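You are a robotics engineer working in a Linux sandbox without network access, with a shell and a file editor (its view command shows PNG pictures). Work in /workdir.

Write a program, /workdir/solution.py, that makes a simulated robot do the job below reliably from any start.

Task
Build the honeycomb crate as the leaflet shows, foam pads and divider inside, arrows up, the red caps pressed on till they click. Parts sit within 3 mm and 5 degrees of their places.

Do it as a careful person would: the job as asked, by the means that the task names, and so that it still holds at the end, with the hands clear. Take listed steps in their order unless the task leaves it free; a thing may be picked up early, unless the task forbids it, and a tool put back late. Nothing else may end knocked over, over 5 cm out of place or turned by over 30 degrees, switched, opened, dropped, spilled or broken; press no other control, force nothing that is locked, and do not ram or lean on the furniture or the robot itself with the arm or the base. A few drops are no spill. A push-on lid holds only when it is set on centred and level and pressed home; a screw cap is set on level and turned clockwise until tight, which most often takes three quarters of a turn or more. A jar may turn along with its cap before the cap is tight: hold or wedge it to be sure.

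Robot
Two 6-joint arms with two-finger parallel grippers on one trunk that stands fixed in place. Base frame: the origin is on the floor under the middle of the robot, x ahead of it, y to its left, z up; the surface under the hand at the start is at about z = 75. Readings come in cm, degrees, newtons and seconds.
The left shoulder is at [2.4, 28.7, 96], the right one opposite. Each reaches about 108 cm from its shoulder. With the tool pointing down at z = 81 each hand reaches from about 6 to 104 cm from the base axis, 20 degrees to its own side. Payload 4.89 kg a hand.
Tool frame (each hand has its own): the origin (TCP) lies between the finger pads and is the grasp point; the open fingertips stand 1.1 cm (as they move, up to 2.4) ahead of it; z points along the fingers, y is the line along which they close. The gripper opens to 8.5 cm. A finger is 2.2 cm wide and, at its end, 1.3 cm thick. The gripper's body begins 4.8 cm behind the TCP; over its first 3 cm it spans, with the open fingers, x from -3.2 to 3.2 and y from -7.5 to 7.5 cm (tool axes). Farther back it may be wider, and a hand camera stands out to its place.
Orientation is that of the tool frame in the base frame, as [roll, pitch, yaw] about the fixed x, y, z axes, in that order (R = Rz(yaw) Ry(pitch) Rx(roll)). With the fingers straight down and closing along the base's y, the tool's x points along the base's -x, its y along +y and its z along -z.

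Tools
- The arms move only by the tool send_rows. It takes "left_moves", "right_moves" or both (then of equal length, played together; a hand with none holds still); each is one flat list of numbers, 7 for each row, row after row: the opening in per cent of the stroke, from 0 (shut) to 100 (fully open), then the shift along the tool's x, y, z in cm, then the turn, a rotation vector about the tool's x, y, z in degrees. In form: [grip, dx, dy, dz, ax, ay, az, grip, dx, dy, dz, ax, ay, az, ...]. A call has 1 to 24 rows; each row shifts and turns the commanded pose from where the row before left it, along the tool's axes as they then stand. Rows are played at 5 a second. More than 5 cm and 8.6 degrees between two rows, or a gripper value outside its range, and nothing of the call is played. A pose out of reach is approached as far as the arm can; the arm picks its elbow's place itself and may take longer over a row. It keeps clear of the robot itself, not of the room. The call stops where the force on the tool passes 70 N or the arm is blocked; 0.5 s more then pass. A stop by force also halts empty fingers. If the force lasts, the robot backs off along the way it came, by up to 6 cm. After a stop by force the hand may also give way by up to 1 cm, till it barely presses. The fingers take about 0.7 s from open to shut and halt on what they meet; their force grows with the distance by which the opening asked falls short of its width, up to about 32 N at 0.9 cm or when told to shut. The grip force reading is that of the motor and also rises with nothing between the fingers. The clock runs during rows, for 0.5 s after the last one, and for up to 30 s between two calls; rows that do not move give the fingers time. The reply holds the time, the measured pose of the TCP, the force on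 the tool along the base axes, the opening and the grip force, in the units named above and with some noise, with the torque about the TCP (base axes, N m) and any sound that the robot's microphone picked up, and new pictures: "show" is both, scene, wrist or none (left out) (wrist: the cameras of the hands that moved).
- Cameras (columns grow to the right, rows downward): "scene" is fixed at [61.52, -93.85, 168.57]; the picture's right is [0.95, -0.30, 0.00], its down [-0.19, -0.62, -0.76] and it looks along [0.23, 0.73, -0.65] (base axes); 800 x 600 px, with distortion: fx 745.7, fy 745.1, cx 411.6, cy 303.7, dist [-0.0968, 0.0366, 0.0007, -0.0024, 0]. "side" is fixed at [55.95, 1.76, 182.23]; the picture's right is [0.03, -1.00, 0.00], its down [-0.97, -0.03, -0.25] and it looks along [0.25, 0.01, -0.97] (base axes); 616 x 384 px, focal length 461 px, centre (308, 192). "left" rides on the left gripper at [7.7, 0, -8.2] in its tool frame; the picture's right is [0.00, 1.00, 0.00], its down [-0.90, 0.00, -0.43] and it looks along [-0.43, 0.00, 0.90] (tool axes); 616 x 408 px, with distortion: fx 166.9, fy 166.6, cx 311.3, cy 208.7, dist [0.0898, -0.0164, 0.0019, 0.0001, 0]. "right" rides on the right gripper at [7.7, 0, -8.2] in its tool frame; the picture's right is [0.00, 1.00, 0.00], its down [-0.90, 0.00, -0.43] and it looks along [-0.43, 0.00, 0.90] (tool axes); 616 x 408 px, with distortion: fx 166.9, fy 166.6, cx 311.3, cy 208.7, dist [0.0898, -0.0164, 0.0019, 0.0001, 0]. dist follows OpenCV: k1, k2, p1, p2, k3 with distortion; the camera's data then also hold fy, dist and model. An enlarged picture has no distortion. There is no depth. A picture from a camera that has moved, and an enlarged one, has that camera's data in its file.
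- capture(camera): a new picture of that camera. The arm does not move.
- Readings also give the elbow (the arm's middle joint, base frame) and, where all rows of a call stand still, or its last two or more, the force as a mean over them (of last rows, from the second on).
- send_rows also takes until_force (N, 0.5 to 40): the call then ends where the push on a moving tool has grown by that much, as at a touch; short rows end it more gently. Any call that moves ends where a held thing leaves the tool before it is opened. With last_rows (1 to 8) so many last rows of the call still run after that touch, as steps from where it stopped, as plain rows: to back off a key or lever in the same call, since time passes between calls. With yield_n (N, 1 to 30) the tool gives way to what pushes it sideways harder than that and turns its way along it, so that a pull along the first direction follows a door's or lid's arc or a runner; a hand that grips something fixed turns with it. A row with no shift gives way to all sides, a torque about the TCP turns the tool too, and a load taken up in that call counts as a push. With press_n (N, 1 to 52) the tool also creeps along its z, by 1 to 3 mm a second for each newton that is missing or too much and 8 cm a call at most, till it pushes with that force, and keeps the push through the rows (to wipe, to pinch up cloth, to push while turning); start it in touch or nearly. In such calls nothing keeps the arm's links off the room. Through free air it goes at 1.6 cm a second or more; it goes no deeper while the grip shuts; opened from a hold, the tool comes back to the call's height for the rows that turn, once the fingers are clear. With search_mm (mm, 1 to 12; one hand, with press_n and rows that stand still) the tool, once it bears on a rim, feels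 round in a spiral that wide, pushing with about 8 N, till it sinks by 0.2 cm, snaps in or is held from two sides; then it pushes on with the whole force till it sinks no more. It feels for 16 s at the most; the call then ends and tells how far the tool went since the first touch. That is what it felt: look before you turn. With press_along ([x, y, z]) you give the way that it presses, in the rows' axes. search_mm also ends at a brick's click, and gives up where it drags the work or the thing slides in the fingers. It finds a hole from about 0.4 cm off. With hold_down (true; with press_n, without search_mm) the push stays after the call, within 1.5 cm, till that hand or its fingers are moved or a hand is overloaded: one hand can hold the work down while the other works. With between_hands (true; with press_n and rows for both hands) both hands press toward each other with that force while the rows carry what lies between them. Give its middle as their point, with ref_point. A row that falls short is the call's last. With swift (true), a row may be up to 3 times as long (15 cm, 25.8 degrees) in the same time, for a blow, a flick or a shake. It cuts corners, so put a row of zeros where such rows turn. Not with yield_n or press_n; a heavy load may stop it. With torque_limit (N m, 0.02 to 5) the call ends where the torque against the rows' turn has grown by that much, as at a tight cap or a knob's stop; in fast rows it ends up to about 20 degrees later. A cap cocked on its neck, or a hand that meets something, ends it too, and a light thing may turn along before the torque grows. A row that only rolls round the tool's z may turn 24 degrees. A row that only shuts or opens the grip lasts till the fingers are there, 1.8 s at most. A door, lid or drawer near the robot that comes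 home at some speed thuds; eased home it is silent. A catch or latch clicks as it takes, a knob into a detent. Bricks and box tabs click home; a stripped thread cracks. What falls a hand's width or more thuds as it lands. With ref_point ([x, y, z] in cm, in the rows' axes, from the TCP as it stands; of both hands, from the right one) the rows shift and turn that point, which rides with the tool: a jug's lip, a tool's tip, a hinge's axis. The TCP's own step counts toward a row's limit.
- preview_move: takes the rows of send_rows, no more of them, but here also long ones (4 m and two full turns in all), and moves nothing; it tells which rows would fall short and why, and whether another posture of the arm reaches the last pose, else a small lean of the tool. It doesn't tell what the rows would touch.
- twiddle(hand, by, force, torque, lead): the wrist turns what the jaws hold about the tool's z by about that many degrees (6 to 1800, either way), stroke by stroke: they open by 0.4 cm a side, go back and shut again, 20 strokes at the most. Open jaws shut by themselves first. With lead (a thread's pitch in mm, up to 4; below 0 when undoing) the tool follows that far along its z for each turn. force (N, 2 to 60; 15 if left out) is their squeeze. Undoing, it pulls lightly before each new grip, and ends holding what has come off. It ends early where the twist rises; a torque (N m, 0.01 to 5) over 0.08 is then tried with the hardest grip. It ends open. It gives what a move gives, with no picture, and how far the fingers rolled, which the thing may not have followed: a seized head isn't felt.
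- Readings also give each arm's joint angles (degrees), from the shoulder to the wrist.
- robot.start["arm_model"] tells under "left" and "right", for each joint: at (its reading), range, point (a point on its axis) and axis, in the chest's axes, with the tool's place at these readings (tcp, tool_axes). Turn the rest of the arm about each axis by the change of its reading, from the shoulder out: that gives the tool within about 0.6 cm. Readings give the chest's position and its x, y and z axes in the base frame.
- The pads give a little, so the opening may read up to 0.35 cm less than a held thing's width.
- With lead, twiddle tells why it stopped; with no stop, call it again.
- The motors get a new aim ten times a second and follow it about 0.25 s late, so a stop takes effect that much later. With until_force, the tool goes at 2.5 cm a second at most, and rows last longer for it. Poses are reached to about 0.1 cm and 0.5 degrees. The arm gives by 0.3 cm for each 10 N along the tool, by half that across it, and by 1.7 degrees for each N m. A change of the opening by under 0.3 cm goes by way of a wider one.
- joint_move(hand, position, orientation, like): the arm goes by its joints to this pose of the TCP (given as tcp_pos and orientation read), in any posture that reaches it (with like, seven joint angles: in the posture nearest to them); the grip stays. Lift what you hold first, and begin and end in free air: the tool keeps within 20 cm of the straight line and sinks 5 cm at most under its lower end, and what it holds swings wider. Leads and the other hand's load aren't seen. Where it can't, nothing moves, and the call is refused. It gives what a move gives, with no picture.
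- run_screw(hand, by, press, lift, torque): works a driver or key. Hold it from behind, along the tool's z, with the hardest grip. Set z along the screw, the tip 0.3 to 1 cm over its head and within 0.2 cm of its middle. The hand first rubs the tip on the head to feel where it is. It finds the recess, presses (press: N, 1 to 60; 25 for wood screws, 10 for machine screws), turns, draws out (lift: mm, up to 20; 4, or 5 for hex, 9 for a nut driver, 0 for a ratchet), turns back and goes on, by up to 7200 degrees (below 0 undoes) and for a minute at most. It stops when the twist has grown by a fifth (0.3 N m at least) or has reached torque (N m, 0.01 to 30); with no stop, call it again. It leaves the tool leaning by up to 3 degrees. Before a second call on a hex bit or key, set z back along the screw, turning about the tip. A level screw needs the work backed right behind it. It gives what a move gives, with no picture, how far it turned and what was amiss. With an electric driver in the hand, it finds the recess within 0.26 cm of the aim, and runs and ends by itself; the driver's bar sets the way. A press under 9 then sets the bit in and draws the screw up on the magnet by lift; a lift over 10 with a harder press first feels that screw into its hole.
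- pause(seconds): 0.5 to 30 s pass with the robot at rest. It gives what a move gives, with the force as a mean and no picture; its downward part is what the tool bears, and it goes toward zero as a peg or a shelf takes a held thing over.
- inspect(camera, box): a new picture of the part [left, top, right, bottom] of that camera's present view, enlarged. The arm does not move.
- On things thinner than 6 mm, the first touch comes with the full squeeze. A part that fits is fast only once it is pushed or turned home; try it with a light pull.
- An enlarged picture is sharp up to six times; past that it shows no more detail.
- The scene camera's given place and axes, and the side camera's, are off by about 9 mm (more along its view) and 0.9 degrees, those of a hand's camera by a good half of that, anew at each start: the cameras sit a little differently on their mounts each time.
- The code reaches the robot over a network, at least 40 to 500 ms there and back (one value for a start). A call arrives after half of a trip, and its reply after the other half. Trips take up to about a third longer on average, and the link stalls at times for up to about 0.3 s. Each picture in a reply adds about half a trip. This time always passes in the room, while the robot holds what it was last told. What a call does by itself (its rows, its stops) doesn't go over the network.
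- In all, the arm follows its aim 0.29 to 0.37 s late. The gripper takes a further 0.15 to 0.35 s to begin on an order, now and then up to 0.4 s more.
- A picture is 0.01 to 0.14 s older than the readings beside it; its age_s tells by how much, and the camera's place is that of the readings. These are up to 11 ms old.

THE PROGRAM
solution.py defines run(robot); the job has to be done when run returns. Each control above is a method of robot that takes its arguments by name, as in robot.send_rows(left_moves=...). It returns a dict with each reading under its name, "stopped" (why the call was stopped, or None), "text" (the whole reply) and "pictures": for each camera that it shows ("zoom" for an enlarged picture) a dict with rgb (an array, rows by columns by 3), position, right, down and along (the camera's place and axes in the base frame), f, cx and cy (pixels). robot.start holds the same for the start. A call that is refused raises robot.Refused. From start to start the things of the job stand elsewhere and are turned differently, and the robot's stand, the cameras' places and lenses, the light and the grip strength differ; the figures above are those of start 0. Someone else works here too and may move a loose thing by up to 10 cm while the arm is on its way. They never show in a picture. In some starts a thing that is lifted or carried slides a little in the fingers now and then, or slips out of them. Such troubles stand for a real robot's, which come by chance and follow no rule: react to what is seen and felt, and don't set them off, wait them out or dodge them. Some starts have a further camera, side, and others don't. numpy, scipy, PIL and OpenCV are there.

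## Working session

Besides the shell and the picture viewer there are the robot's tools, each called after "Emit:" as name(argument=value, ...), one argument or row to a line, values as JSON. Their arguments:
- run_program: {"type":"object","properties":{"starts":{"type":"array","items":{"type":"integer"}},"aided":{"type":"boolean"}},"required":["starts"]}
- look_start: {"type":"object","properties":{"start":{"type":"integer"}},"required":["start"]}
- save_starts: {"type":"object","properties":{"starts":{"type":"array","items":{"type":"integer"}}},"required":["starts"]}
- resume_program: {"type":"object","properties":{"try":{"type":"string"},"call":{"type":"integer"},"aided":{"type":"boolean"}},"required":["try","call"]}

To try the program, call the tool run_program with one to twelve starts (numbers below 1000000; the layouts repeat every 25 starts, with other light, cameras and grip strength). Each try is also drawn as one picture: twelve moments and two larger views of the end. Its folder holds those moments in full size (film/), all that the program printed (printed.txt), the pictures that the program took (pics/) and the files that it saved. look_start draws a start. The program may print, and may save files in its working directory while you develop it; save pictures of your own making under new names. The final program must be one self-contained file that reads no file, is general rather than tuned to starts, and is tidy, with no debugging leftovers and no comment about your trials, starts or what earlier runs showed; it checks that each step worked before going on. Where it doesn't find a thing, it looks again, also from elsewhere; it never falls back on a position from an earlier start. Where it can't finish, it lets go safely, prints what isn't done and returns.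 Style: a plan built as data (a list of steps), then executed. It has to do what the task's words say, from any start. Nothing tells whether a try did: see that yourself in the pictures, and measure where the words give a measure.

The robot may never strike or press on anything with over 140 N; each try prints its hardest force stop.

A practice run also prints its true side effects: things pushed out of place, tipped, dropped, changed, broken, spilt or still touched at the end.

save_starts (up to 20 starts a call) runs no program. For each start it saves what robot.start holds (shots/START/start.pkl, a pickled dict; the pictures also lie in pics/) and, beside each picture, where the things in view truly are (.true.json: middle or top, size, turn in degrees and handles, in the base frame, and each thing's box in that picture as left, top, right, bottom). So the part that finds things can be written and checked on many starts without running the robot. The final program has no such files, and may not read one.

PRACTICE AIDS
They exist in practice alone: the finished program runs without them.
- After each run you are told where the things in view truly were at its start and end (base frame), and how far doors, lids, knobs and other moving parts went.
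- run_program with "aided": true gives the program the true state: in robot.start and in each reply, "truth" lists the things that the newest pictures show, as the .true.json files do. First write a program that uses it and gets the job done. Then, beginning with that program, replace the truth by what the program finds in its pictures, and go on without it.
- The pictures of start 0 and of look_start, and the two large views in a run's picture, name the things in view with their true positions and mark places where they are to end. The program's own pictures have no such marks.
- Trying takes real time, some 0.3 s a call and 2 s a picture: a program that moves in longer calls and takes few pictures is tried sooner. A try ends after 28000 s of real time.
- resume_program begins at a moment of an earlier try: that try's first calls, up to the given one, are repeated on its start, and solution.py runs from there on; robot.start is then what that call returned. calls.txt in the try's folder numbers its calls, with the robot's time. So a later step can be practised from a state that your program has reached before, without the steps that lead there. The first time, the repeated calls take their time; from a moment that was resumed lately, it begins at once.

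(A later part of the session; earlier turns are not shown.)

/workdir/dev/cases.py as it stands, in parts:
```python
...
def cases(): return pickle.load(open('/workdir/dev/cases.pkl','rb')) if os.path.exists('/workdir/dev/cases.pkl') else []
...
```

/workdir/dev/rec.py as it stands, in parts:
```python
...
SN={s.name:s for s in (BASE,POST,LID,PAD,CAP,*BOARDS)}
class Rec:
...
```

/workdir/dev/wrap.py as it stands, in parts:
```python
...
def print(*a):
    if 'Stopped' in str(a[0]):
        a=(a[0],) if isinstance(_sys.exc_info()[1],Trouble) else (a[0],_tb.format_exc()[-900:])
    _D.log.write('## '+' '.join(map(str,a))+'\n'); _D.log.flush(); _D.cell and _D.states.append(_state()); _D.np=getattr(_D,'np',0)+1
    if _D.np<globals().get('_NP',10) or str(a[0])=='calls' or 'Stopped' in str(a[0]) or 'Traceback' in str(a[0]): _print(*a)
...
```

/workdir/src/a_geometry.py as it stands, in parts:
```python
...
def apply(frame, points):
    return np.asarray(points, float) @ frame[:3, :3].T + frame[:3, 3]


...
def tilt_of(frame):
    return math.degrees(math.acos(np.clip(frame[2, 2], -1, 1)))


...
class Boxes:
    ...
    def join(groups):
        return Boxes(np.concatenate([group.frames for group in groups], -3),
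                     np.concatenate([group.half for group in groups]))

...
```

```bash
cd /workdir; cat src/c_vision.py
```

```text
# ---------------------------------------------------------------- pictures

DIRECTIONS = 8              # edges are sorted by so many directions
COARSE = 4                  # pixels to a cell of the map of what is in the way


@dataclass
class Camera:
    """A hand camera: how it sits on its mount, and the colour that it gives to grey."""
    error: np.ndarray = field(default_factory=lambda: np.zeros(6))
    balance: np.ndarray = field(default_factory=lambda: np.ones(3, np.float32))

    def adapt(self, rgb):
        pixels = rgb.reshape(-1, 3).astype(np.float32)
        high, low = pixels.max(1), pixels.min(1)
        grey = np.median(pixels[(high > 50) & (high < 235) & (low > 0.68 * high)], axis=0)
        self.balance = grey.mean() / grey


class View:
    """An undistorted picture, with the pose of the hand that took it."""

    def __init__(self, picture, camera, tool, body):
        self.camera, self.tool, self.body = camera, tool, body
        self.rgb = picture['rgb'].astype(np.float32) * camera.balance / 255
        self.focal, self.centre = float(picture['f']), (float(picture['cx']), float(picture['cy']))
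        self.size = self.rgb.shape[1::-1]
        self.colours, self.distances = {}, {}

    @property
    def pose(self):
        return self.tool @ CAMERA @ twist(self.camera.error)

    def project(self, points, pose=None):
        local = apply(inv(self.pose if pose is None else pose), points)
        return local[:, :2] / np.maximum(local[:, 2:], 0.1) * self.focal + self.centre

    @cached_property
    def tones(self):
        return cv2.GaussianBlur(self.rgb, (0, 0), 0.8)

    @cached_property
    def slopes(self):
        eased = np.sqrt(self.tones + 0.01)
        return [cv2.Sobel(eased, cv2.CV_32F, *order) / 8 for order in ((1, 0), (0, 1))]

    @cached_property
    def faint(self):
        """The weakest slope that counts as an edge rather than as grain."""
        return max(0.004, 3.5 * float(np.percentile(np.hypot(*self.slopes).mean(2), 30)))

    def colour(self, name):
        if name not in self.colours:
            smooth = cv2.GaussianBlur(self.rgb, (0, 0), 1.0)
            hue, strength, value = cv2.split(cv2.cvtColor(smooth, cv2.COLOR_RGB2HSV))
            self.colours[name] = {
                'card': (hue > 13) & (hue < 56) & (strength > 0.3),
                'red': ((hue < 13) | (hue > 335)) & (strength > 0.4) & (value > 0.08),
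                'blue': (hue > 195) & (hue < 270) & (strength > 0.22),
                'pale': (strength < 0.55) & (value > 0.12)}[name]
        return self.colours[name]

    def bordering(self, colour):
        return cv2.dilate(self.colour(colour).astype(np.uint8), np.ones((7, 7))) > 0

    def edge_distances(self, colour):
        """For each direction, how far each pixel is from an edge that borders on the colour."""
        if colour not in self.distances:
            dx, dy = self.slopes
            channel = (dx ** 2 + dy ** 2).argmax(2)[..., None]
            dx, dy = (np.take_along_axis(d, channel, 2)[..., 0] for d in (dx, dy))
            scale = 100 / self.faint
            edges = cv2.Canny((dx * scale).astype(np.int16), (dy * scale).astype(np.int16),
                              100, 180, L2gradient=True) > 0
            edges &= self.bordering(colour)
            direction = np.arctan2(dx, -dy) * DIRECTIONS / math.pi
            maps = []
            for index in range(DIRECTIONS):
                off = np.abs((direction - index + DIRECTIONS / 2) % DIRECTIONS - DIRECTIONS / 2)
                maps.append(cv2.distanceTransform((~(edges & (off < 1))).astype(np.uint8),
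                                                  cv2.DIST_L2, 5))
            self.distances[colour] = np.array(maps).clip(max=1000)
        return self.distances[colour]

    def segments(self, colour):
        """Rays to both ends of the longest straight edges that border on the colour."""
        found = [cv2.createLineSegmentDetector().detect(np.uint8(255 * channel.clip(0, 1)))[0]
                 for channel in cv2.split(self.rgb)[::2]]
        found = [np.zeros((0, 1, 4))] + [lines for lines in found if lines is not None]
        ends = np.concatenate(found).reshape(-1, 2, 2)
        column, row = ends.mean(1).astype(int).clip(0, np.subtract(self.size, 1)).T
        ends = ends[self.bordering(colour)[row, column]]
        ends = ends[np.argsort(-np.linalg.norm(ends[:, 0] - ends[:, 1], axis=1))[:150]]
        rays = np.dstack([(ends - self.centre) / self.focal, np.ones((len(ends), 2))])
        return rays @ self.pose[:3, :3].T

    def cross(self, other, colour):
        """The ends in space of this view's straight edges, were they any of the other view's."""
        rays, (first, second) = self.segments(colour), other.segments(colour).swapaxes(0, 1)
        normals, baseline = unit(np.cross(first, second)), (other.pose - self.pose)[:3, 3]
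        rates = np.einsum('nk,mek->nme', normals, rays) + 1e-9
        depths = (normals @ baseline)[:, None, None] / rates
        ends = depths[..., None] * rays
        middles = ends.mean(2) - baseline
        within = (np.cross(first[:, None], middles) * np.cross(middles, second[:, None])).sum(2) > 0
        return ends[within & (depths > 0).all(2)] + self.pose[:3, 3]

    def free_depth(self, others):
        """How far the camera sees, pixel by pixel, before the robot or the other boxes."""
        columns, rows = (math.ceil(length / COARSE) for length in self.size)
        pixels = (np.mgrid[:rows, :columns].reshape(2, -1).T[:, ::-1] + 0.5) * COARSE
        rays = np.c_[(pixels - self.centre) / self.focal, np.ones(len(pixels))]
        boxes = Boxes.join([self.body, *others]).at(inv(self.pose))
        depth = boxes.first_hits(np.zeros(3), rays).clip(max=1e4).reshape(rows, columns)
        depth = cv2.erode(depth.astype(np.float32), np.ones((3, 3)))
        depth = depth.repeat(COARSE, 0).repeat(COARSE, 1)[:self.size[1], :self.size[0]]
        return np.pad(depth[4:-4, 4:-4], 4, constant_values=-1)

    def nearest_edges(self, pixels, normals, reach):
        """The offset along each normal of the likeliest edge within reach, or nan."""
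        steps = np.arange(-reach - 2, reach + 2.1, 0.5)
        profile = 0
        for aside in (-2, -1, 0, 1, 2):
            start = pixels + aside * normals[:, ::-1] * (1, -1)
            spots = (start[:, None] + normals[:, None] * steps[:, None]).astype(np.float32)
            profile = profile + cv2.remap(self.tones, spots, None, cv2.INTER_LINEAR,
                                          borderMode=cv2.BORDER_REPLICATE) / 5
        slope = gaussian_filter1d(profile, 1.0, axis=1, order=1) ** 2
        slope = np.sqrt((slope / (profile.mean(1, keepdims=True) + 0.01)).mean(2))
        before, here, after = slope[:, :-2], slope[:, 1:-1], slope[:, 2:]
        peak = (here >= before) & (here > after) & (here > 0.6 * self.faint)
        peak &= np.abs(steps[1:-1]) <= reach
        merit = peak * np.sqrt(here) * np.exp(-(steps[1:-1] / reach) ** 2)
        best = np.arange(len(pixels)), merit.argmax(1)
        bend = np.minimum(before[best] - 2 * here[best] + after[best], -1e-9)
        offset = steps[1:-1][best[1]] + 0.25 * (before[best] - after[best]) / bend
        return np.where(peak[best], offset, np.nan)


# ---------------------------------------------------------------- fitting shapes to pictures

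@dataclass
class Fit:
    shape: Shape
    pose: np.ndarray
    count: int              # points on edges that are in view
    edges: float            # share of these that the pictures show
    colour: float           # share of the surface in view that has the right colour

    def merit(self):
        return self.count * (self.edges - 0.55 + 0.3 * (self.colour - 0.7))

    def beats(self, other, margin):
        return self.merit() - other.merit() > margin * (self.count + other.count) / 2

    @property
    def good(self):
        return self.edges > 0.55 and self.colour > 0.45

    @property
    def likely(self):
        return self.good and self.edges > self.shape.proof[0] - 0.14

    @property
    def sure(self):
        return self.edges > self.shape.proof[0] and self.colour > self.shape.proof[1]


class Matcher:
    """Compares poses of one shape with some views, in which the other boxes may hide it."""

    def __init__(self, shape, views, others=()):
        self.shape, self.views = shape, views
        self.depths = [view.free_depth(others) for view in views]

    @staticmethod
    def turned(local, vectors):
        rows = local[:, :3, :3].swapaxes(0, 1).reshape(-1, 3)
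        return (rows @ vectors.T.astype(np.float32)).reshape(3, len(local), len(vectors))

    def sight(self, view, free, local, points):
        """Pixel numbers, rays and visibility of the points, for each pose in the camera's frame."""
        x, y, z = self.turned(local, points) + local[:, :3, 3].T[..., None]
        depth = np.maximum(z, 1)
        x, y = x / depth, y / depth
        u, v = ((slope * view.focal + (centre + 0.5)).clip(0, size - 1).astype(np.int32)
                for slope, centre, size in zip((x, y), view.centre, view.size))
        pixel = v * view.size[0] + u
        return pixel, (x, y, depth), (z > 1) & (depth < free.take(pixel) + 0.5)

    @staticmethod
    def facing(local, points, normals, margin=0.0):
        eyes = -np.einsum('nji,nj->ni', local[:, :3, :3], local[:, :3, 3])
        return eyes @ normals.T.astype(np.float32) > np.float32((points * normals).sum(1) + margin)

    def contours(self, local, some):
        shape = self.shape
        margin = 0.2 * np.linalg.norm(local[:, :3, 3], axis=1)[:, None] * shape.drawn[some]
        left = self.facing(local, shape.points[some], shape.left[some], margin)
        right = self.facing(local, shape.points[some], shape.right[some], margin)
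        return (left ^ right) | (left & right & shape.sharp[some])

    def colour_share(self, poses):
        shape, right, count = self.shape, 0.0, 2.0
        for view, free in zip(self.views, self.depths):
            local = (inv(view.pose) @ poses).astype(np.float32)
            for colour, points, normals in shape.coats:
                pixel, _, seen = self.sight(view, free, local, points)
                seen &= self.facing(local, points, normals)
                right = right + (seen & view.colour(colour).take(pixel)).sum(1)
                count = count + seen.sum(1)
            if shape.halo is not None:
                blue = view.tones[..., 2]
                own = (seen * blue.take(pixel)).sum(1) / (seen.sum(1) + 1e-6)
                pixel, _, seen = self.sight(view, free, local, shape.halo)
                seen &= own[:, None] > 0
                right = right + (seen & (blue.take(pixel) < 0.85 * own[:, None])).sum(1)
                count = count + seen.sum(1)
        return right / count

    def contrast(self, pose):
        """How much darker the shape's marks are, at this pose, than the points beside them."""
        dark, light, normals = self.shape.marks
        ratios = []
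        for view, free in zip(self.views, self.depths):
            local = (inv(view.pose) @ pose)[None].astype(np.float32)
            (a, _, seen), (b, _, also) = (self.sight(view, free, local, at) for at in (dark, light))
            seen &= also & self.facing(local, dark, normals, 0.25 * np.linalg.norm(local[0, :3, 3]))
            red = view.tones[..., 0] + 0.02
            ratios += list(np.log(red.take(b[seen]) / red.take(a[seen])))
        return sum(ratios) / (len(ratios) + 2)

    def right_way(self, fit, doubt=0.0):
        """The fit, turned over if the marks speak for that; in doubt a part stands upright."""
        if self.shape.marks is None:
            return fit
        other = self.shape.tipped(fit.pose, 180)
        evidence = self.contrast(other) - self.contrast(fit.pose) - 0.2 * fit.pose[2, 2]
        return self.judge(other) if evidence > doubt else fit

    def edge_share(self, poses, tolerance, some):
        shape, near, count = self.shape, 0.0, 1e-6
        for view, free in zip(self.views, self.depths):
            local = (inv(view.pose) @ poses).astype(np.float32)
            pixel, (x, y, z), seen = self.sight(view, free, local, shape.points[some])
            contour = self.contours(local, some)
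            seen &= contour
            dx, dy, dz = self.turned(local, shape.along[some])
            direction = np.rint(np.arctan2(dy - y * dz, dx - x * dz) * (DIRECTIONS / math.pi))
            layer = direction.astype(np.int32) & (DIRECTIONS - 1)
            off = view.edge_distances(shape.colour).take(layer * free.size + pixel)
            near = near + (seen / (1 + (off / (1 + float(tolerance) * view.focal / z)) ** 2)).sum(1)
            count = count + 0.15 * contour.sum(1) + 0.85 * seen.sum(1)
        return near / count

    def rate(self, poses, tolerance, some=slice(400)):
        batches = np.array_split(poses, 1 + len(poses) // 300)
        return np.concatenate([self.edge_share(batch, tolerance, some)
                               + 0.5 * self.colour_share(batch) for batch in batches])

    def search(self, pose, pivot, spread, tries=1500):
        """The best rated pose within the spread of shifts and turns about the pivot frame."""
        spread = np.asarray(spread, float)
        grain = np.r_[1, 1, 1, np.full(3, 57 / self.shape.radius)] * (spread > 0)
        free = spread > 0
        first = np.clip((np.prod(spread[free] / grain[free]) / tries) ** (1 / free.sum()), 0.08, 1)

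        def poses(steps):
            return pivot @ twist(steps) @ inv(pivot) @ pose

        flock = RANDOM.uniform(-1, 1, (tries, 6)) * spread
        flock[:tries // 5] *= RANDOM.uniform(0, 0.3, (tries // 5, 1))
        for tolerance in np.geomspace(first, 0.03, 7):
            order = np.argsort(-self.rate(poses(flock), tolerance))
            flock = flock[order[:40]]
            a, b, c = (flock[RANDOM.integers(len(flock), size=240)] for _ in range(3))
            jitter = RANDOM.normal(size=a.shape) * RANDOM.uniform(0, 1, (240, 1)) * tolerance
            young = a + RANDOM.uniform(0, 0.7, (240, 1)) * (b - c) + jitter * grain
            flock = np.r_[flock, young.clip(-spread, spread)]
        return poses(flock[0])

    def matches(self, view, free, pose, reach):
        """The shape's points in view, the edges found for them and the normals of these."""
        shape = self.shape
        local = (inv(view.pose) @ pose)[None].astype(np.float32)
        seen = self.sight(view, free, local, shape.points)[2][0] & self.contours(local, ...)[0]
        seen[seen] = ~shape.hides(inv(local[0])[:3, 3], shape.points[seen])
        points = shape.points[seen]
        pixels = view.project(apply(pose, points))
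        along = view.project(apply(pose, points + 0.05 * shape.along[seen])) - pixels
        normals = unit(along)[:, ::-1] * (1, -1)
        offsets = view.nearest_edges(pixels, normals, reach) if len(points) else np.zeros(0)
        found = np.isfinite(offsets)
        edges = pixels + normals * offsets[:, None]
        return points[found], edges[found], normals[found], len(points)

    def all_matches(self, pose, reach):
        return [self.matches(view, free, pose, reach)
                for view, free in zip(self.views, self.depths)]

    def misfit(self, matches, pose, cameras=None):
        cameras = cameras or [view.pose for view in self.views]
        return np.concatenate([((view.project(apply(pose, points), camera) - edges) * normals
                                ).sum(1) for view, camera, (points, edges, normals, _)
                               in zip(self.views, cameras, matches)])

    def polish(self, pose, pivot, spread):
        """Moves the pose onto the nearest edges, to a fraction of a pixel."""
        spread = np.asarray(spread, float)
        basis = np.diag(spread)[spread > 0]

        def moved(amounts):
            return pivot @ twist(amounts @ basis) @ inv(pivot) @ pose

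        amounts = np.zeros(len(basis))
        for reach in (4, 3, 2):
            matches = self.all_matches(moved(amounts), reach)
            amounts = least_squares(lambda a: np.r_[self.misfit(matches, moved(a)), a], amounts,
                                    loss='cauchy', f_scale=reach / 3, max_nfev=8).x
        return self.judge(moved(amounts))

    def judge(self, pose):
        matches = self.all_matches(pose, 2)
        close = np.abs(self.misfit(matches, pose)) < 1.6
        count = 4 + sum(match[3] for match in matches)
        return Fit(self.shape, pose, count, close.sum() / count,
                   float(self.colour_share(pose[None])[0]))

    def fit(self, pose, spread, pivot=None, tries=1500):
        """The pose near the given one that the views show; by default it turns on the spot."""
        if pivot is None:
            pivot = shift(*apply(pose, self.shape.middle))
        return self.polish(self.search(pose, pivot, spread, tries), pivot, spread)

    def shortlist(self, seeds, tolerance, count):
        """The most promising of many poses, the best first."""
        share = np.concatenate([self.colour_share(batch)
                                for batch in np.array_split(seeds, 1 + len(seeds) // 1000)])
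        seeds = seeds[np.argsort(-share)[:min(30000, (share > 0.45).sum())]]
        return seeds[np.argsort(-self.rate(seeds, tolerance, slice(120)))[:count]]

    def breed(self, seeds, possible):
        """Lets each of many rough poses climb toward a better one; the best possible come first."""
        grain = np.r_[1, 1, 1, np.full(3, 57 / self.shape.radius)]
        middle = shift(*self.shape.middle)
        for tolerance in (0.7, 0.55, 0.4, 0.3, 0.22, 0.16):
            seeds = seeds[possible(seeds)][:3000] if len(seeds) else seeds
            if not len(seeds):
                break
            steps = RANDOM.normal(size=(len(seeds), 12, 6)) * grain * tolerance
            steps[:, 0] = 0
            young = seeds[:, None] @ middle @ twist(steps) @ inv(middle)
            rates = self.rate(young.reshape(-1, 4, 4), tolerance, slice(160)).reshape(-1, 12)
            order = np.argsort(-rates.max(1))[:max(100, len(seeds) // 2)]
            seeds = young[order, rates.argmax(1)[order]]
        fits = [self.polish(seed, seed @ middle, grain / 3) for seed in seeds]
        return np.array([fit.pose for fit in sorted(fits, key=Fit.merit, reverse=True)])

    def discover(self, seeds, spread, count):
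        """Fits from the first seeds that lie well apart and from look-alikes, the best first."""
        fits = []
        while len(seeds) and len(fits) < count:
            fits.append(self.fit(seeds[0], spread, tries=500))
            apart = self.shape.distances(seeds, seeds[0]) > max(spread[:2])
            seeds = seeds[apart & (self.shape.distances(seeds, fits[-1].pose) > 1.2)]
        best = max(fits, key=Fit.merit, default=None)
        if best and best.good:
            fits += self.look_alikes(best.pose)
        return sorted(map(self.right_way, fits), key=Fit.merit, reverse=True)

    def look_alikes(self, pose):
        """Fits of the poses that share most of their edges with the given one."""
        shape = self.shape
        if shape is POST:
            return [self.fit(other, (0.4, 0.4, 0, 0, 0, 6), pose, 300)
                    for other in pose @ spun(4)[1:]]
        return [self.fit(pose, (5, 0.2, 0, 0, 0, 2), pose, 500)] if shape in (PAD, *BOARDS) else []


def calibrate(camera, views, base):
    """Finds how the camera sits on its hand from views of the base; returns the base's fit."""
    camera.error = np.zeros(6)
    matchers = [Matcher(BASE, [view]) for view in views]
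    fits = [matcher.fit(base, (2.5, 2.5, 2.5, 0, 0, 3), tries=3000) for matcher in matchers]
    fits = [matcher.polish(fit.pose, base, (1, 1, 1, 1, 1, 1))
            for matcher, fit in zip(matchers, fits)]
    matches = [matcher.all_matches(fit.pose, 2)[0] for matcher, fit in zip(matchers, fits)]
    together = Matcher(BASE, views)

    def placed(values):
        return base @ twist([*values[6:9], 0, 0, values[9]])

    def misfit(values):
        cameras = [view.tool @ CAMERA @ twist(values[:6]) for view in views]
        return np.r_[together.misfit(matches, placed(values), cameras), 0.2 * values[:6]]

    values = np.zeros(10)
    for reach in (6, 3, 2, 2):
        values = least_squares(misfit, values, loss='cauchy', f_scale=reach / 2).x
        camera.error = values[:6]
        together = Matcher(BASE, views)
        matches = together.all_matches(placed(values), max(2, reach / 2))
    return together.judge(placed(values))
```

```bash
cd /workdir; cat dev/cases.py dev/rec.py dev/fake.py dev/kin.py dev/sm.sh dev/lg.sh dev/ed.py dev/t.py
```

```text
# drop cases: the cell's belief at a slip, the views after it, and the true poses
exec(open('/workdir/dev/rec.py').read())
import re,os
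def things_of(d):
    t=d['truth'] or []; return t['things'] if isinstance(t,dict) else t
def true_pose(shape,x,views):
    R=Rotation.from_euler('zyx',[[x['yaw'],p,r] for p in range(-88,89,2) for r in range(-180,180,2)],degrees=True) if 0 else Rotation.from_euler('xyz',[[r,p,x['yaw']] for p in range(-90,91,2) for r in range(-180,180,2)],degrees=True)
    M=R.as_matrix(); M=M[np.abs(np.degrees(np.arccos(M[:,2,2].clip(-1,1)))-x['tilt'])<1.5]
    P=np.tile(np.eye(4),(len(M),1,1)); P[:,:3,:3]=M; P[:,:3,3]=x['centre']; P=P@shift(*-centre_of(shape))
    if shape is POST: P=(P[:,None]@shift(*shape.middle)@spun(4)@shift(*-shape.middle)).reshape(-1,4,4)
    m=Matcher(shape,views); p=P[np.argmax(m.rate(P,0.2))]
    return m.fit(p,(.2,.2,.2,2,2,2),tries=500)
def centre_of(shape): return shape.middle
def collect(run):
    R=Rec(run); out=[]; n=0; calls=[]
    for l in open(R.d+'/log.txt'):
        m=re.match(r'(\d+) t=',l)
        if m: n=int(m[1])
        if l.startswith('## the') and 'slipped' in l: calls.append((n,l[7:l.index(' slipped')]))
    for n,name in calls:
        k=[k for k,s in enumerate(R.r['states']) if s['call']==n][-1]; st=R.r['states'][k]
        ids=[i for i,d in enumerate(R.r['views']) if d['call']>n][:4]; truth=[]
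        for i in ids:
            for x in things_of(R.r['views'][i]):
                if not any(x['name']==u['name'] and np.linalg.norm(np.subtract(x['centre'],u['centre']))<.5 for u in truth): truth.append(x)
        poses={}; left=list(truth)
        for j,(nm,p,h,s) in sorted(enumerate(st['things']),key=lambda a:a[1][3]=='lost'):
            c=apply(p,SN[nm].middle); xs=[x for x in left if SH[x['name']] is SN[nm]]
            if not xs: continue
            x=min(xs,key=lambda x:np.linalg.norm(c-x['centre'])); d=np.linalg.norm(c-x['centre'])
            if s!='lost' and d>2.5: continue
            left.remove(x)
            if s=='lost' or d>.45: f=true_pose(SN[nm],x,[R.v(i) for i in ids]); poses[j]=f.pose; print(run[4:],n,nm,s,show(f.pose).round(1),round(f.edges,2))
        out.append(dict(run=run,k=k,call=n,name=name,views=ids,poses=poses))
    return out
def cases(): return pickle.load(open('/workdir/dev/cases.pkl','rb')) if os.path.exists('/workdir/dev/cases.pkl') else []
def case_cell(c,true=True):
    R=Rec(c['run']); cell=cell_at(R,c['k'],int(c['run'].split('start')[1])%25); lost=[t for t in cell.things if t.state=='lost'][-1]
    if true:
        for j,p in c['poses'].items(): cell.things[j].pose=p; cell.things[j].state='loose' if cell.things[j].state=='lost' else cell.things[j].state
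    return R,cell,lost
if __name__=='__main__' and len(sys.argv)>1 and sys.argv[0].endswith('cases.py'):
    old=[c for c in cases() if c['run'] not in sys.argv[1:]]
    pickle.dump(old+[c for r in sys.argv[1:] for c in collect(r)],open('/workdir/dev/cases.pkl','wb'))
exec(open('/workdir/dev/t.py').read()); exec(open('/workdir/dev/fake.py').read())
SN={s.name:s for s in (BASE,POST,LID,PAD,CAP,*BOARDS)}
class Rec:
    def __init__(s,d):
        s.d='/workdir/runs/'+d; s.r=pickle.load(open(s.d+'/rec.pkl','rb')); s.c={}
        s.cams={h:Camera(e,b) for h,(e,b) in s.r['cams'].items()}
        s.base=s.r['base']
    def v(s,i):
        if i not in s.c:
            d=s.r['views'][i]; pic=dict(d['pic'],rgb=cv2.imread(f'{s.d}/v{i}.png')[:,:,::-1])
            s.c[i]=View(pic,s.cams[d['side']],d['tool'],Boxes(*d['body'])); t=d['truth'] or []
            s.c[i].truth=t['things'] if isinstance(t,dict) else t
        return s.c[i]
    def m(s,k):
        f=s.r['fits'][k]; return Matcher(SN[f['shape']],[s.v(i) for i in f['views']],[Boxes(*b) for b in f['others']]),f
    def showfit(s,ks,sc=1,nc=2):
        ims=[];names=[]
        for k in ks:
            m,f=s.m(k)
            for i in range(len(m.views)): ims.append(overlay(m,f['result'],i,sc)); names.append(f"fit{k} v{f['views'][i]}")
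        sheet(ims,nc,names=names)
    def showviews(s,ids,nc=3,sc=1):
        sheet([cv2.resize(cv2.imread(f'{s.d}/v{i}.png'),None,fx=sc,fy=sc) for i in ids],nc,names=[f'v{i}' for i in ids])
_w=open('/workdir/dev/wrap.py').read(); _SN=SN; exec(_w[_w.index('def _restore'):_w.index('_D.states=[]')])
def cell_at(R,k,n=0):
    s=R.r['states'][k]; r=Fake(n); c=Builder(r); c.fake=r; r.st.update(s['readings']); c.link.readings=dict(r.st); _restore(c,s)
    c.assigned=[t for t in c.things if t.place is not None]; return c
def states(R): return [(k,s['step'],s['call']) for k,s in enumerate(R.r['states'])]
# kinematic stand-in for planning tests
class Fake:
    def __init__(s,n=0):
        s.start=pickle.load(open(f'/workdir/shots/{n}/start.pkl','rb')); s.st=dict(s.start); s.st['text']=''; s.st['stopped']=None; s.n=0
    def put(s,h,p,o,w=8.5):
        s.st[h+'_tcp_pos']=list(p); s.st[h+'_orientation']=list(o); s.st[h+'_width']=w
    def send_rows(s,**kw):
        s.n+=1
        for h in ('left','right'):
            if h+'_moves' in kw:
                T=tool_of(s.st,h)
                for r in np.reshape(kw[h+'_moves'],(-1,7)): T=T@twist(r[1:])
                w=r[0]*8.5/100
                s.put(h,T[:3,3],Rotation.from_matrix(T[:3,:3]).as_euler('xyz',degrees=True),max(w,getattr(s,'width',{}).get(h,0)))
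        return dict(s.st)
import json
SH={'corner post':POST,'corner cap':CAP,'foam pad':PAD,'crate lid':LID,'white divider':DIVIDER,'long wall':LONG_WALL,'short wall':SHORT_WALL}
def truthlist(n):
    out=[]
    for f in glob.glob(f'/workdir/shots/{n}/pics/*.true.json'):
        d=json.load(open(f)); d=d['things'] if isinstance(d,dict) else d
        for t in d:
            if not any(t['name']==u['name'] and np.linalg.norm(np.subtract(t['centre'],u['centre']))<.5 for u in out): out.append(t)
    return out
def truecell(n,cls=None):
    r=Fake(n); c=(cls or Builder)(r); b=shift(75.2,4,80.3)@turn(z=90); c.base=Thing(BASE,b,b,'built'); c.fake=r
    for t in truthlist(n):
        sh=SH[t['name']]
        if sh in (POST,*BOARDS): continue
        p=shift(*t['centre'][:2],75)@turn(z=t['yaw']); c.things.append(Thing(sh,p,p))
    for y,a in ((-30.5,180),(-25.5,90),(-20.5,0),(-15.5,-90)):
        p=shift(90,y,75.8)@turn(z=a); c.things.append(Thing(POST,p,p))
    for x,sh in ((66.4,SHORT_WALL),(69.7,SHORT_WALL),(73,DIVIDER),(76.3,LONG_WALL),(79.6,LONG_WALL)):
        p=shift(x,-24.5,75.8)@turn(z=90); c.things.append(Thing(sh,p,p))
    c.add_fixtures()
    return c
CORN=[((-1,-1),0),((1,-1),90),((1,1),180),((-1,1),270)]
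PLACES=[(PAD,shift(0,-3.7)),(PAD,shift(0,3.7))]+[(POST,shift(x*10.5,y*7.2)@turn(z=a)) for (x,y),a in CORN]+[(DIVIDER,shift())]+[(LONG_WALL,shift(0,y)) for y in (-7.2,7.2)]+[(SHORT_WALL,shift(x)@turn(z=90)) for x in (10.5,-10.5)]+[(LID,shift(z=9.95))]+[(CAP,shift(x*10.5,y*7.2,11.45)) for (x,y),a in CORN]
# kinematic dry run of bring() with the senses stubbed
exec(open('/workdir/dev/cases.py').read())
def stub(cell,log):
    cell.picture=lambda h,p:None; cell.confirm=lambda h,t:None; cell.measure_hold=lambda h,v:True; cell.follow_base=lambda v:np.eye(4)
    cell.examine=lambda h,t,g:None; cell.fake.width={}; cell.fake.st['stopped']=None; cell.fake.st['text']=''
    def lower(h,goal,entry,floor): h.feel(shift(z=floor)@goal@inv(h.load.hold)); log.append(f'set {h.side[0]} floor {floor:.1f}'); return True
    cell.lower=lower; g0=cell.grab
    def grab(h,t,grips,tool,clear):
        cell.fake.width[h.side]=grips.width; log.append(f'{h.side[0]} w{grips.width} z{tool[2,3]:.1f} tilt{180-tilt_of(clear):.0f}'); return g0(h,t,grips,tool,clear)
    cell.grab=grab
    for h in cell.hands:
        def sg(o,h=h,s=h.set_grip):
            if o: cell.fake.width.pop(h.side,0)
            s(o)
        h.set_grip=sg
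def others_built(cell,t):
    if t.shape is POST:
        free=[p for p in CORNERS if not any(u.shape is POST and u.state=='built' and difference(u.pose,cell.base.pose@p)[0]<2 for u in cell.things)]
        for u in cell.things:
            if u.shape is POST and u is not t and u.state=='loose': u.pose=cell.base.pose@free.pop(0); u.state='built'
        t.place=free[0]
def dry(cell,t):
    log=[]; stub(cell,log); t0=time.time()
    for h in cell.hands: h.load=None; h.set_grip(WIDE); cell.watch(h)
    try: cell.bring([t],t.place)
    except Trouble as e: log.append('!! '+str(e))
    return ' | '.join(log),round(time.time()-t0)
if sys.argv[0].endswith('kin.py'):
  for i in map(int,sys.argv[1:]):
    R,cell,t=case_cell(cases()[i]); others_built(cell,t); print(i,t.shape.name,*dry(cell,t),flush=True)
#!/bin/bash
# sm.sh run : steps, prints, with call numbers
awk '/^[0-9]+ t=/{n=$1} /^== /{printf "[%s:%s] ", $2, n} /^## |SLID/{printf "\n  %s: %s\n", n, substr($0,1,110)}' /workdir/runs/$1/log.txt
#!/bin/bash
# lg.sh run from to : condensed log between call numbers
awk -v a=$2 -v b=$3 '/^[0-9]+ t=/{n=$1} n>=a && n<=b' /workdir/runs/$1/log.txt | sed -E 's/ t=[0-9.]+//; s/rows=/r/; s/ F=/ /; s/ +/ /g; s/, /,/g; s/stopped in row ([0-9]+) \([a-z]+ hand\): /STOP\1 /; s/ fit / /; s/ v\[[0-9,]*\]//; s/left/L/; s/right/R/; s/ [po]=/ /g' | cut -c1-${4:-135}
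def sub(f,a,b):
    f='/workdir/'+f; s=open(f).read(); assert s.count(a)==1,(f,a,s.count(a)); open(f,'w').write(s.replace(a,b))
def cut(f,a,b,new):
    f='/workdir/'+f; s=open(f).read(); assert s.count(a)==1,(f,a,s.count(a)); i=s.index(a); j=s.index(b,i+1) if b else len(s); open(f,'w').write(s[:i]+new+s[j:])
import sys,glob,pickle,time
src=''.join(open(f).read() for f in sorted(glob.glob('/workdir/src/[a-z]_*.py')))
exec(compile(src,'sol','exec'),globals())
np.set_printoptions(precision=3,suppress=True,linewidth=170)
def tool_of(st,h):
    T=np.eye(4); T[:3,3]=st[h+'_tcp_pos']; T[:3,:3]=Rotation.from_euler('xyz',st[h+'_orientation'],degrees=True).as_matrix(); return T
def load(f,h,cam):
    d=pickle.load(open(f,'rb')); st=d['state']
    body=Boxes.join([gripper_boxes(st[k+'_width']).at(tool_of(st,k)) for k in ('left','right')])
    v=View(d['pic'],cam,tool_of(st,h),body); v.st=st; v.raw=d['pic']['rgb']; return v
def overlay(m,pose,i=0,sc=2,shade=True):
    v=m.views[i]; im=(np.clip(v.rgb,0,1)**.8*255).astype(np.uint8)[:,:,::-1].copy()
    im=cv2.resize(im,None,fx=sc,fy=sc,interpolation=cv2.INTER_CUBIC)
    shape=m.shape; local=(inv(v.pose)@pose)[None].astype(np.float32)
    seen=m.sight(v,m.depths[i],local,shape.points)[2][0]&m.contours(local,...)[0]
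    seen[seen]=~shape.hides(inv(local[0])[:3,3],shape.points[seen])
    pts,edges,normals,n=m.matches(v,m.depths[i],pose,2)
    ok={tuple(p) for p,e,nn in zip(pts,edges,normals) if abs((v.project(apply(pose,[p]))[0]-e)@nn)<1.6}
    for p,q in zip(shape.points[seen],v.project(apply(pose,shape.points[seen]))):
        cv2.circle(im,tuple(int(x) for x in ((q+.5)*sc-.5)*16),int(16*max(1,sc*.6)),(0,255,0) if tuple(p) in ok else (255,0,255),-1,cv2.LINE_AA,4)
    if shade:
        d=cv2.resize(m.depths[i],None,fx=sc,fy=sc,interpolation=cv2.INTER_NEAREST)[:im.shape[0],:im.shape[1]]
        cs,_=cv2.findContours((d<1000).astype(np.uint8),cv2.RETR_LIST,cv2.CHAIN_APPROX_SIMPLE); cv2.drawContours(im,cs,-1,(255,255,0),1)
    return im
def sheet(ims,nc,out='/tmp/m2.png',names=None):
    h=max(i.shape[0] for i in ims); w=max(i.shape[1] for i in ims)
    c=np.zeros(((len(ims)+nc-1)//nc*h,nc*w,3),np.uint8)
    for k,i in enumerate(ims):
        y,x=k//nc*h,k%nc*w; c[y:y+i.shape[0],x:x+i.shape[1]]=i
        if names: cv2.putText(c,names[k],(x+4,y+14),0,.5,(0,255,255),1)
    cv2.imwrite(out,c)
def show(T): return np.r_[T[:3,3],Rotation.from_matrix(T[:3,:3]).as_euler('xyz',degrees=True)]
def geofit(make,x0,sets,reaches=(8,5,3,2,2),prior=1.):
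    """make(x)->list of convex bodies with stable vertex order; sets=[(views,pose)]"""
    x=np.array(x0,float)
    for reach in reaches:
        sh=make(x); V0=np.concatenate([h.points for h in sh.hulls]); data=[]
        # express each sample as a blend of its edge's two vertices
        E=[]; off=0
        for h in sh.hulls:
            for a,b,*_ in Shape.edges_of(h):
                ia=off+np.argmin(np.linalg.norm(h.points-a,axis=1)); ib=off+np.argmin(np.linalg.norm(h.points-b,axis=1)); E.append((ia,ib))
            off+=len(h.points)
        E=np.array(E); A,B=V0[E[:,0]],V0[E[:,1]]
        for views,pose in sets:
            m=Matcher(sh,views)
            for v,(p,e,n,c) in zip(views,m.all_matches(pose,reach)):
                t=(((p[:,None]-A)*(B-A)).sum(2)/((B-A)**2).sum(1)).clip(0,1)
                k=np.linalg.norm(A+t[...,None]*(B-A)-p[:,None],axis=2).argmin(1)
                data.append((v,pose,E[k],t[np.arange(len(p)),k][:,None],e,n))
        def res(y):
            V=np.concatenate([h.points for h in make(y).hulls])
            return np.concatenate([((v.project(apply(pose,V[k[:,0]]*(1-t)+V[k[:,1]]*t))-e)*n).sum(1) for v,pose,k,t,e,n in data]+[(y-x0)*prior])
        r=least_squares(res,x,loss='cauchy',f_scale=reach/3,diff_step=1e-4,max_nfev=10); x=r.x
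        print(x,len(r.fun),np.median(np.abs(r.fun)).round(2))
    return x
cams={h:Camera(e) for h,e in pickle.load(open('/workdir/dev/cams0.pkl','rb')).items()}
def L(n,run='007'):
    f=f'runs/{run}_start0/{n}.pkl'
    d=pickle.load(open(f,'rb')); pos=np.array(d['pic']['position'])
    h=min(('left','right'),key=lambda h:np.linalg.norm(np.array(d['state'][h+'_tcp_pos'])-pos))
    return load(f,h,cams[h])
def wire(v,boxes,im=None,sc=1,col=(0,255,255)):
    if im is None:
        im=(np.clip(v.rgb,0,1)**.5*255).astype(np.uint8)[:,:,::-1].copy(); im=cv2.resize(im,None,fx=sc,fy=sc,interpolation=cv2.INTER_CUBIC)
    for c in boxes.corners():
        loc=apply(inv(v.pose),c); q=(v.project(c)+.5)*sc-.5
        for i in range(8):
            for b in (1,2,4):
                if not i&b and min(loc[i,2],loc[i|b,2])>.5: cv2.line(im,tuple(int(x) for x in q[i]),tuple(int(x) for x in q[i|b]),col,1,cv2.LINE_AA)
    return im
```

```bash
cd /workdir; cp -r src src_035; cat > /tmp/lc.py <<'E'
exec(open('/workdir/dev/cases.py').read())
for i,c in enumerate(cases()):
    R=Rec(c['run']); st=R.r['states'][c['k']]
    print(i,c['run'],c['call'],c['name'],'; '.join(f"{st['things'][j][0]}{'*' if st['things'][j][3]=='lost' else ''} {apply(p,SN[st['things'][j][0]].middle).round(0)} t{tilt_of(p):.0f}" for j,p in c['poses'].items()))
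E
python3 /tmp/lc.py
```

```text
0 027_start48 94 pad pad* [72.  4. 81.] t5
1 027_start48 169 cap cap* [91.  8. 76.] t1
2 027_start48 300 post post* [ 91. -10.  77.] t95
3 028_start49 206 post post [ 89. -16.  82.] t18; post* [ 87. -11.  76.] t91
4 028_start50 289 divider divider* [ 73. -24.  80.] t0
5 028_start50 401 long wall long wall* [83.  3. 82.] t69
6 028_start50 436 long wall short wall [ 69. -24.  81.] t4; long wall* [ 73. -25.  80.] t50
7 028_start52 208 post post* [103. -21.  76.] t90
8 028_start54 304 divider short wall [ 69. -24.  81.] t12; divider* [ 71. -20.  80.] t30
9 028_start54 491 long wall short wall [ 69. -25.  81.] t12; long wall* [ 76. -24.  81.] t1
10 028_start54 598 lid short wall [ 69. -24.  81.] t13; lid* [75. 38. 77.] t0
11 028_start55 280 divider short wall [ 69. -24.  81.] t12; divider* [ 71. -19.  80.] t30
12 028_start56 363 long wall long wall* [82.  4. 85.] t1
13 028_start56 398 long wall long wall* [ 76. -24.  81.] t1
14 028_start56 475 short wall short wall* [78.  3. 90.] t83
15 028_start56 545 lid short wall [76.  3. 90.] t81; lid* [74. 33. 77.] t0
16 028_start57 341 divider long wall [ 77. -24.  81.] t15; divider* [ 76. -13.  83.] t27
17 028_start58 426 short wall short wall* [ 74. -20.  77.] t90
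18 028_start60 331 long wall long wall* [ 80. -25.  81.] t0
19 028_start60 396 long wall long wall* [ 73. -17.  83.] t16
20 028_start60 473 short wall short wall* [ 70. -23.  81.] t0
21 035_start68 100 pad pad* [72.  4. 81.] t5
22 035_start68 270 post long wall [ 79. -24.  81.] t12; post* [ 86. -17.  77.] t90
23 035_start68 461 divider divider* [ 72. -27.  79.] t11
24 035_start68 600 long wall long wall* [71. -3. 87.] t0
25 035_start68 677 short wall short wall* [ 75. -20.  78.] t89
26 035_start68 715 short wall short wall* [ 65. -27.  78.] t94
27 035_start68 759 lid lid* [77. 24. 86.] t49
28 035_start69 131 pad pad* [88. 27. 76.] t8
29 035_start69 325 post post* [ 85. -20.  77.] t89
30 035_start70 75 pad pad* [90. 30. 76.] t1
31 035_start70 283 post post* [ 80. -12.  77.] t90
32 035_start71 190 post post* [78. -8. 87.] t0
33 035_start71 275 post short wall [ 70. -26.  81.] t0; post* [ 70. -16.  78.] t72
34 035_start72 95 pad pad* [73.  5. 82.] t24
35 035_start72 267 post post* [93. -0. 77.] t90
36 035_start72 380 divider pad [71.  5. 81.] t2; divider* [ 73. -15.  83.] t18
37 035_start72 519 pad pad* [71.  5. 81.] t1
38 035_start72 612 long wall pad [78.  4. 81.] t2; long wall* [88.  6. 79.] t90
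39 035_start72 1130 short wall pad [78.  4. 81.] t6; long wall [90.  6. 79.] t89; short wall* [ 72. -11.  79.] t41
40 035_start72 1171 short wall pad [78.  4. 82.] t9; long wall [90.  5. 79.] t88; short wall* [ 70. -26.  81.] t1
41 035_start73 95 pad pad* [80. 16. 82.] t42
42 035_start73 193 cap cap* [91.  8. 76.] t2
43 035_start73 348 divider divider* [ 73. -25.  80.] t0
44 035_start73 473 long wall short wall [ 70. -24.  81.] t8; long wall* [70. -0. 92.] t41
45 035_start73 587 short wall short wall* [ 75. -14.  77.] t89
46 035_start74 267 post long wall [ 79. -25.  81.] t13; post* [ 93. -17.  77.] t90
47 035_start74 343 divider short wall [ 69. -25.  81.] t13; divider* [ 72. -25.  80.] t12
48 035_start74 446 long wall post [69. -6. 87.] t3; long wall* [68.  4. 92.] t23
49 035_start75 495 short wall short wall* [34. 50.  0.] t90
50 035_start76 71 pad pad* [81. 14. 83.] t45
51 035_start76 118 pad pad* [92. 31. 76.] t6
52 035_start76 258 post post [ 88. -16.  82.] t19; post* [ 81. -13.  76.] t90
53 035_start76 317 post post* [92. -3. 76.] t90
54 035_start77 222 post post* [ 85. -12.  77.] t90
55 035_start77 257 post long wall [ 79. -25.  80.] t13; post* [ 81. -16.  81.] t23
56 035_start77 386 divider divider* [75.  4. 84.] t0
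57 035_start77 453 long wall long wall [ 75. -22.  81.] t15; long wall* [ 75. -16.  86.] t85
58 035_start77 491 long wall divider [75.  4. 85.] t3; long wall* [80.  3. 87.] t69
59 035_start78 112 cap cap* [88. 27. 76.] t2
60 035_start78 242 post post* [ 91. -20.  82.] t0
61 035_start78 319 divider short wall [ 69. -25.  81.] t13; divider* [ 72. -25.  80.] t12
62 035_start79 114 cap cap* [90. 35. 76.] t86
63 035_start79 201 post post [ 91. -25.  82.] t19; long wall [ 79. -24.  81.] t12; post* [ 88. -24.  81.] t26
64 035_start79 353 divider short wall [ 69. -24.  81.] t10; divider* [ 71. -18.  80.] t28
65 035_start79 428 long wall long wall [ 75. -21.  81.] t12; long wall* [ 77. -31.  81.] t28
66 035_start79 568 lid lid* [75.  4. 93.] t0
```

```bash
cd /workdir; for r in 74 78 79 77; do echo "== $r"; dev/sm.sh 035_start$r | cut -c1-200; echo; done
```

```text
== 74
[0:] [1:32] [2:59] [3:83] [4:105] [5:184] [6:211] [7:234] [8:255] 
  267: ## DROP post row 5

  267: ## the post slipped out of the fingers; trying again
[9:326] 
  341: ##   #341 right [73.86, -13.02, 98.48] [0.  0.  0.4]  ['heard: thud']

  343: ## DROP divider row 5

  343: ## the divider slipped out of the fingers; trying again
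[10:388] [11:397] [12:433] 
  446: ## DROP long wall row 18

  446: ## the long wall slipped out of the fingers; trying again
[13:500] [14:508] 
  508: ## no hand can get at the short wall; trying again

  508: ## no hand can get at the short wall; trying again

  508: ## no hand can get at the short wall; trying again

  508: ## no hand can get at the short wall; trying again

  508: ## no hand can get at the short wall; trying again

  508: ## no hand can get at the short wall; trying again

  508: ## no hand can get at the short wall; trying again

  508: ## Stopped: no hand can get at the short wall
[15:508] [16:543] [17:553] [18:573] [19:596] [20:617] [21:636] [22:656] 
  667: ## calls 667 pictures 171 cpu 277 clock 1475.4 wall 1641 threads 2

== 78
[0:] [1:32] [2:60] [3:79] [4:99] 
  112: ## DROP cap row 7

  112: ## the cap slipped out of the fingers; trying again
[5:185] [6:208] [7:229] 
  240: ##   #240 right [87.21, -18.7, 97.72] [ 0.6 -2.3 -1.9] stopped in row 9 (right hand): the held thing left the 

  242: ## DROP post row 10

  242: ## the post slipped out of the fingers; trying again
[8:284] [9:306] 
  317: ##   #317 right [74.0, -13.04, 102.93] [ 0.  -0.3  0.4]  ['heard: thud']

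  319: ## DROP divider row 6

  319: ## the divider slipped out of the fingers; trying again
[10:413] [11:421] [12:449] [13:478] [14:486] 
  486: ## no hand can get at the short wall; trying again

  486: ## no hand can get at the short wall; trying again

  486: ## no hand can get at the short wall; trying again

  486: ## no hand can get at the short wall; trying again

  486: ## no hand can get at the short wall; trying again

  486: ## no hand can get at the short wall; trying again

  486: ## no hand can get at the short wall; trying again

  486: ## Stopped: no hand can get at the short wall
[15:486] 
  503: ## the fingers did not get hold of the short wall; trying again
[16:558] [17:567] [18:586] [19:606] [20:627] [21:647] [22:668] 
  679: ## calls 679 pictures 191 cpu 216 clock 1510.7 wall 1531 threads 2

== 79
[0:] [1:32] [2:60] [3:80] [4:99] 
  114: ## DROP cap row 9

  114: ## the cap slipped out of the fingers; trying again
[5:189] 
  201: ## DROP post row 8

  201: ## the post slipped out of the fingers; trying again
[6:246] 
  246: ## there is no free way for the right hand; trying again

  246: ## there is no free way for the right hand; trying again

  246: ## there is no free way for the right hand; trying again

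  246: ## there is no free way for the right hand; trying again

  246: ## there is no free way for the right hand; trying again

  246: ## there is no free way for the right hand; trying again

  246: ## there is no free way for the right hand; trying again
[7:267] [8:290] 
  293: ## the post is not where it was; trying again
[9:338] 
  351: ##   #351 right [74.29, -7.19, 98.18] [-0.5 -0.8 -0.3]  ['heard: thud']

  353: ## DROP divider row 7

  353: ## the divider slipped out of the fingers; trying again
[10:398] [11:407] 
  428: ## DROP long wall row 4

  428: ## the long wall slipped out of the fingers; trying again
[12:479] 
  484: ## the long wall is not where it was; trying again
[13:539] [14:549] 
  549: ## no hand can get at the short wall; trying again

  549: ## no hand can get at the short wall; trying again

  549: ## no hand can get at the short wall; trying again

  549: ## no hand can get at the short wall; trying again

  549: ## no hand can get at the short wall; trying again

  549: ## no hand can get at the short wall; trying again

  549: ## no hand can get at the short wall; trying again

  549: ## Stopped: no hand can get at the short wall
[15:549] 
  549: ## no hand can get at the short wall; trying again

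  549: ## no hand can get at the short wall; trying again

  549: ## no hand can get at the short wall; trying again

  549: ## no hand can get at the short wall; trying again

  549: ## no hand can get at the short wall; trying again

  549: ## no hand can get at the short wall; trying again

  549: ## no hand can get at the short wall; trying again

  549: ## Stopped: no hand can get at the short wall
[16:549] [17:555] 
  568: ## DROP lid row 19

  568: ## the lid slipped out of the fingers; trying again
[18:590] [19:610] [20:633] [21:653] [22:695] 
  705: ## calls 705 pictures 198 cpu 395 clock 2051.8 wall 2006 threads 2

== 77
[0:] [1:32] [2:60] [3:79] [4:100] 
  160: ##   #160 left [90.86, 42.43, 78.5] [-2.7 -4.7 24.4]  []
[5:182] 
  195:    hold post True 1.43 3.1 SLID
[6:204] 
  222: ## DROP post row 2

  222: ## the post slipped out of the fingers; trying again

  255: ##   #255 right [85.06, -5.71, 98.82] [ 0.  -0.2 -0.4]  ['heard: thud']

  257: ## DROP post row 10

  257: ## the post slipped out of the fingers; trying again
[7:300] [8:323] [9:370] 
  386: ## DROP divider row 17

  386: ## the divider slipped out of the fingers; trying again
[10:418] [11:427] 
  453: ## DROP long wall row 12

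  453: ## the long wall slipped out of the fingers; trying again

  491: ## DROP long wall row 13

  491: ## the long wall slipped out of the fingers; trying again

  559: ##   #559 left [82.62, 3.69, 98.11] [-2.2 15.8 22.7]  []

  559: ## the left hand was stopped on its way; trying again

  560: ## the left hand was stopped on its way; trying again

  561: ## the long wall is not where it was; trying again

  745: ## no hand can get at the pad; trying again

  745: ## no hand can get at the pad; trying again

  745: ## Stopped: no hand can get at the pad

  749: ## calls 749 pictures 222 cpu 540 clock 2192.9 wall 2122 threads 2
```

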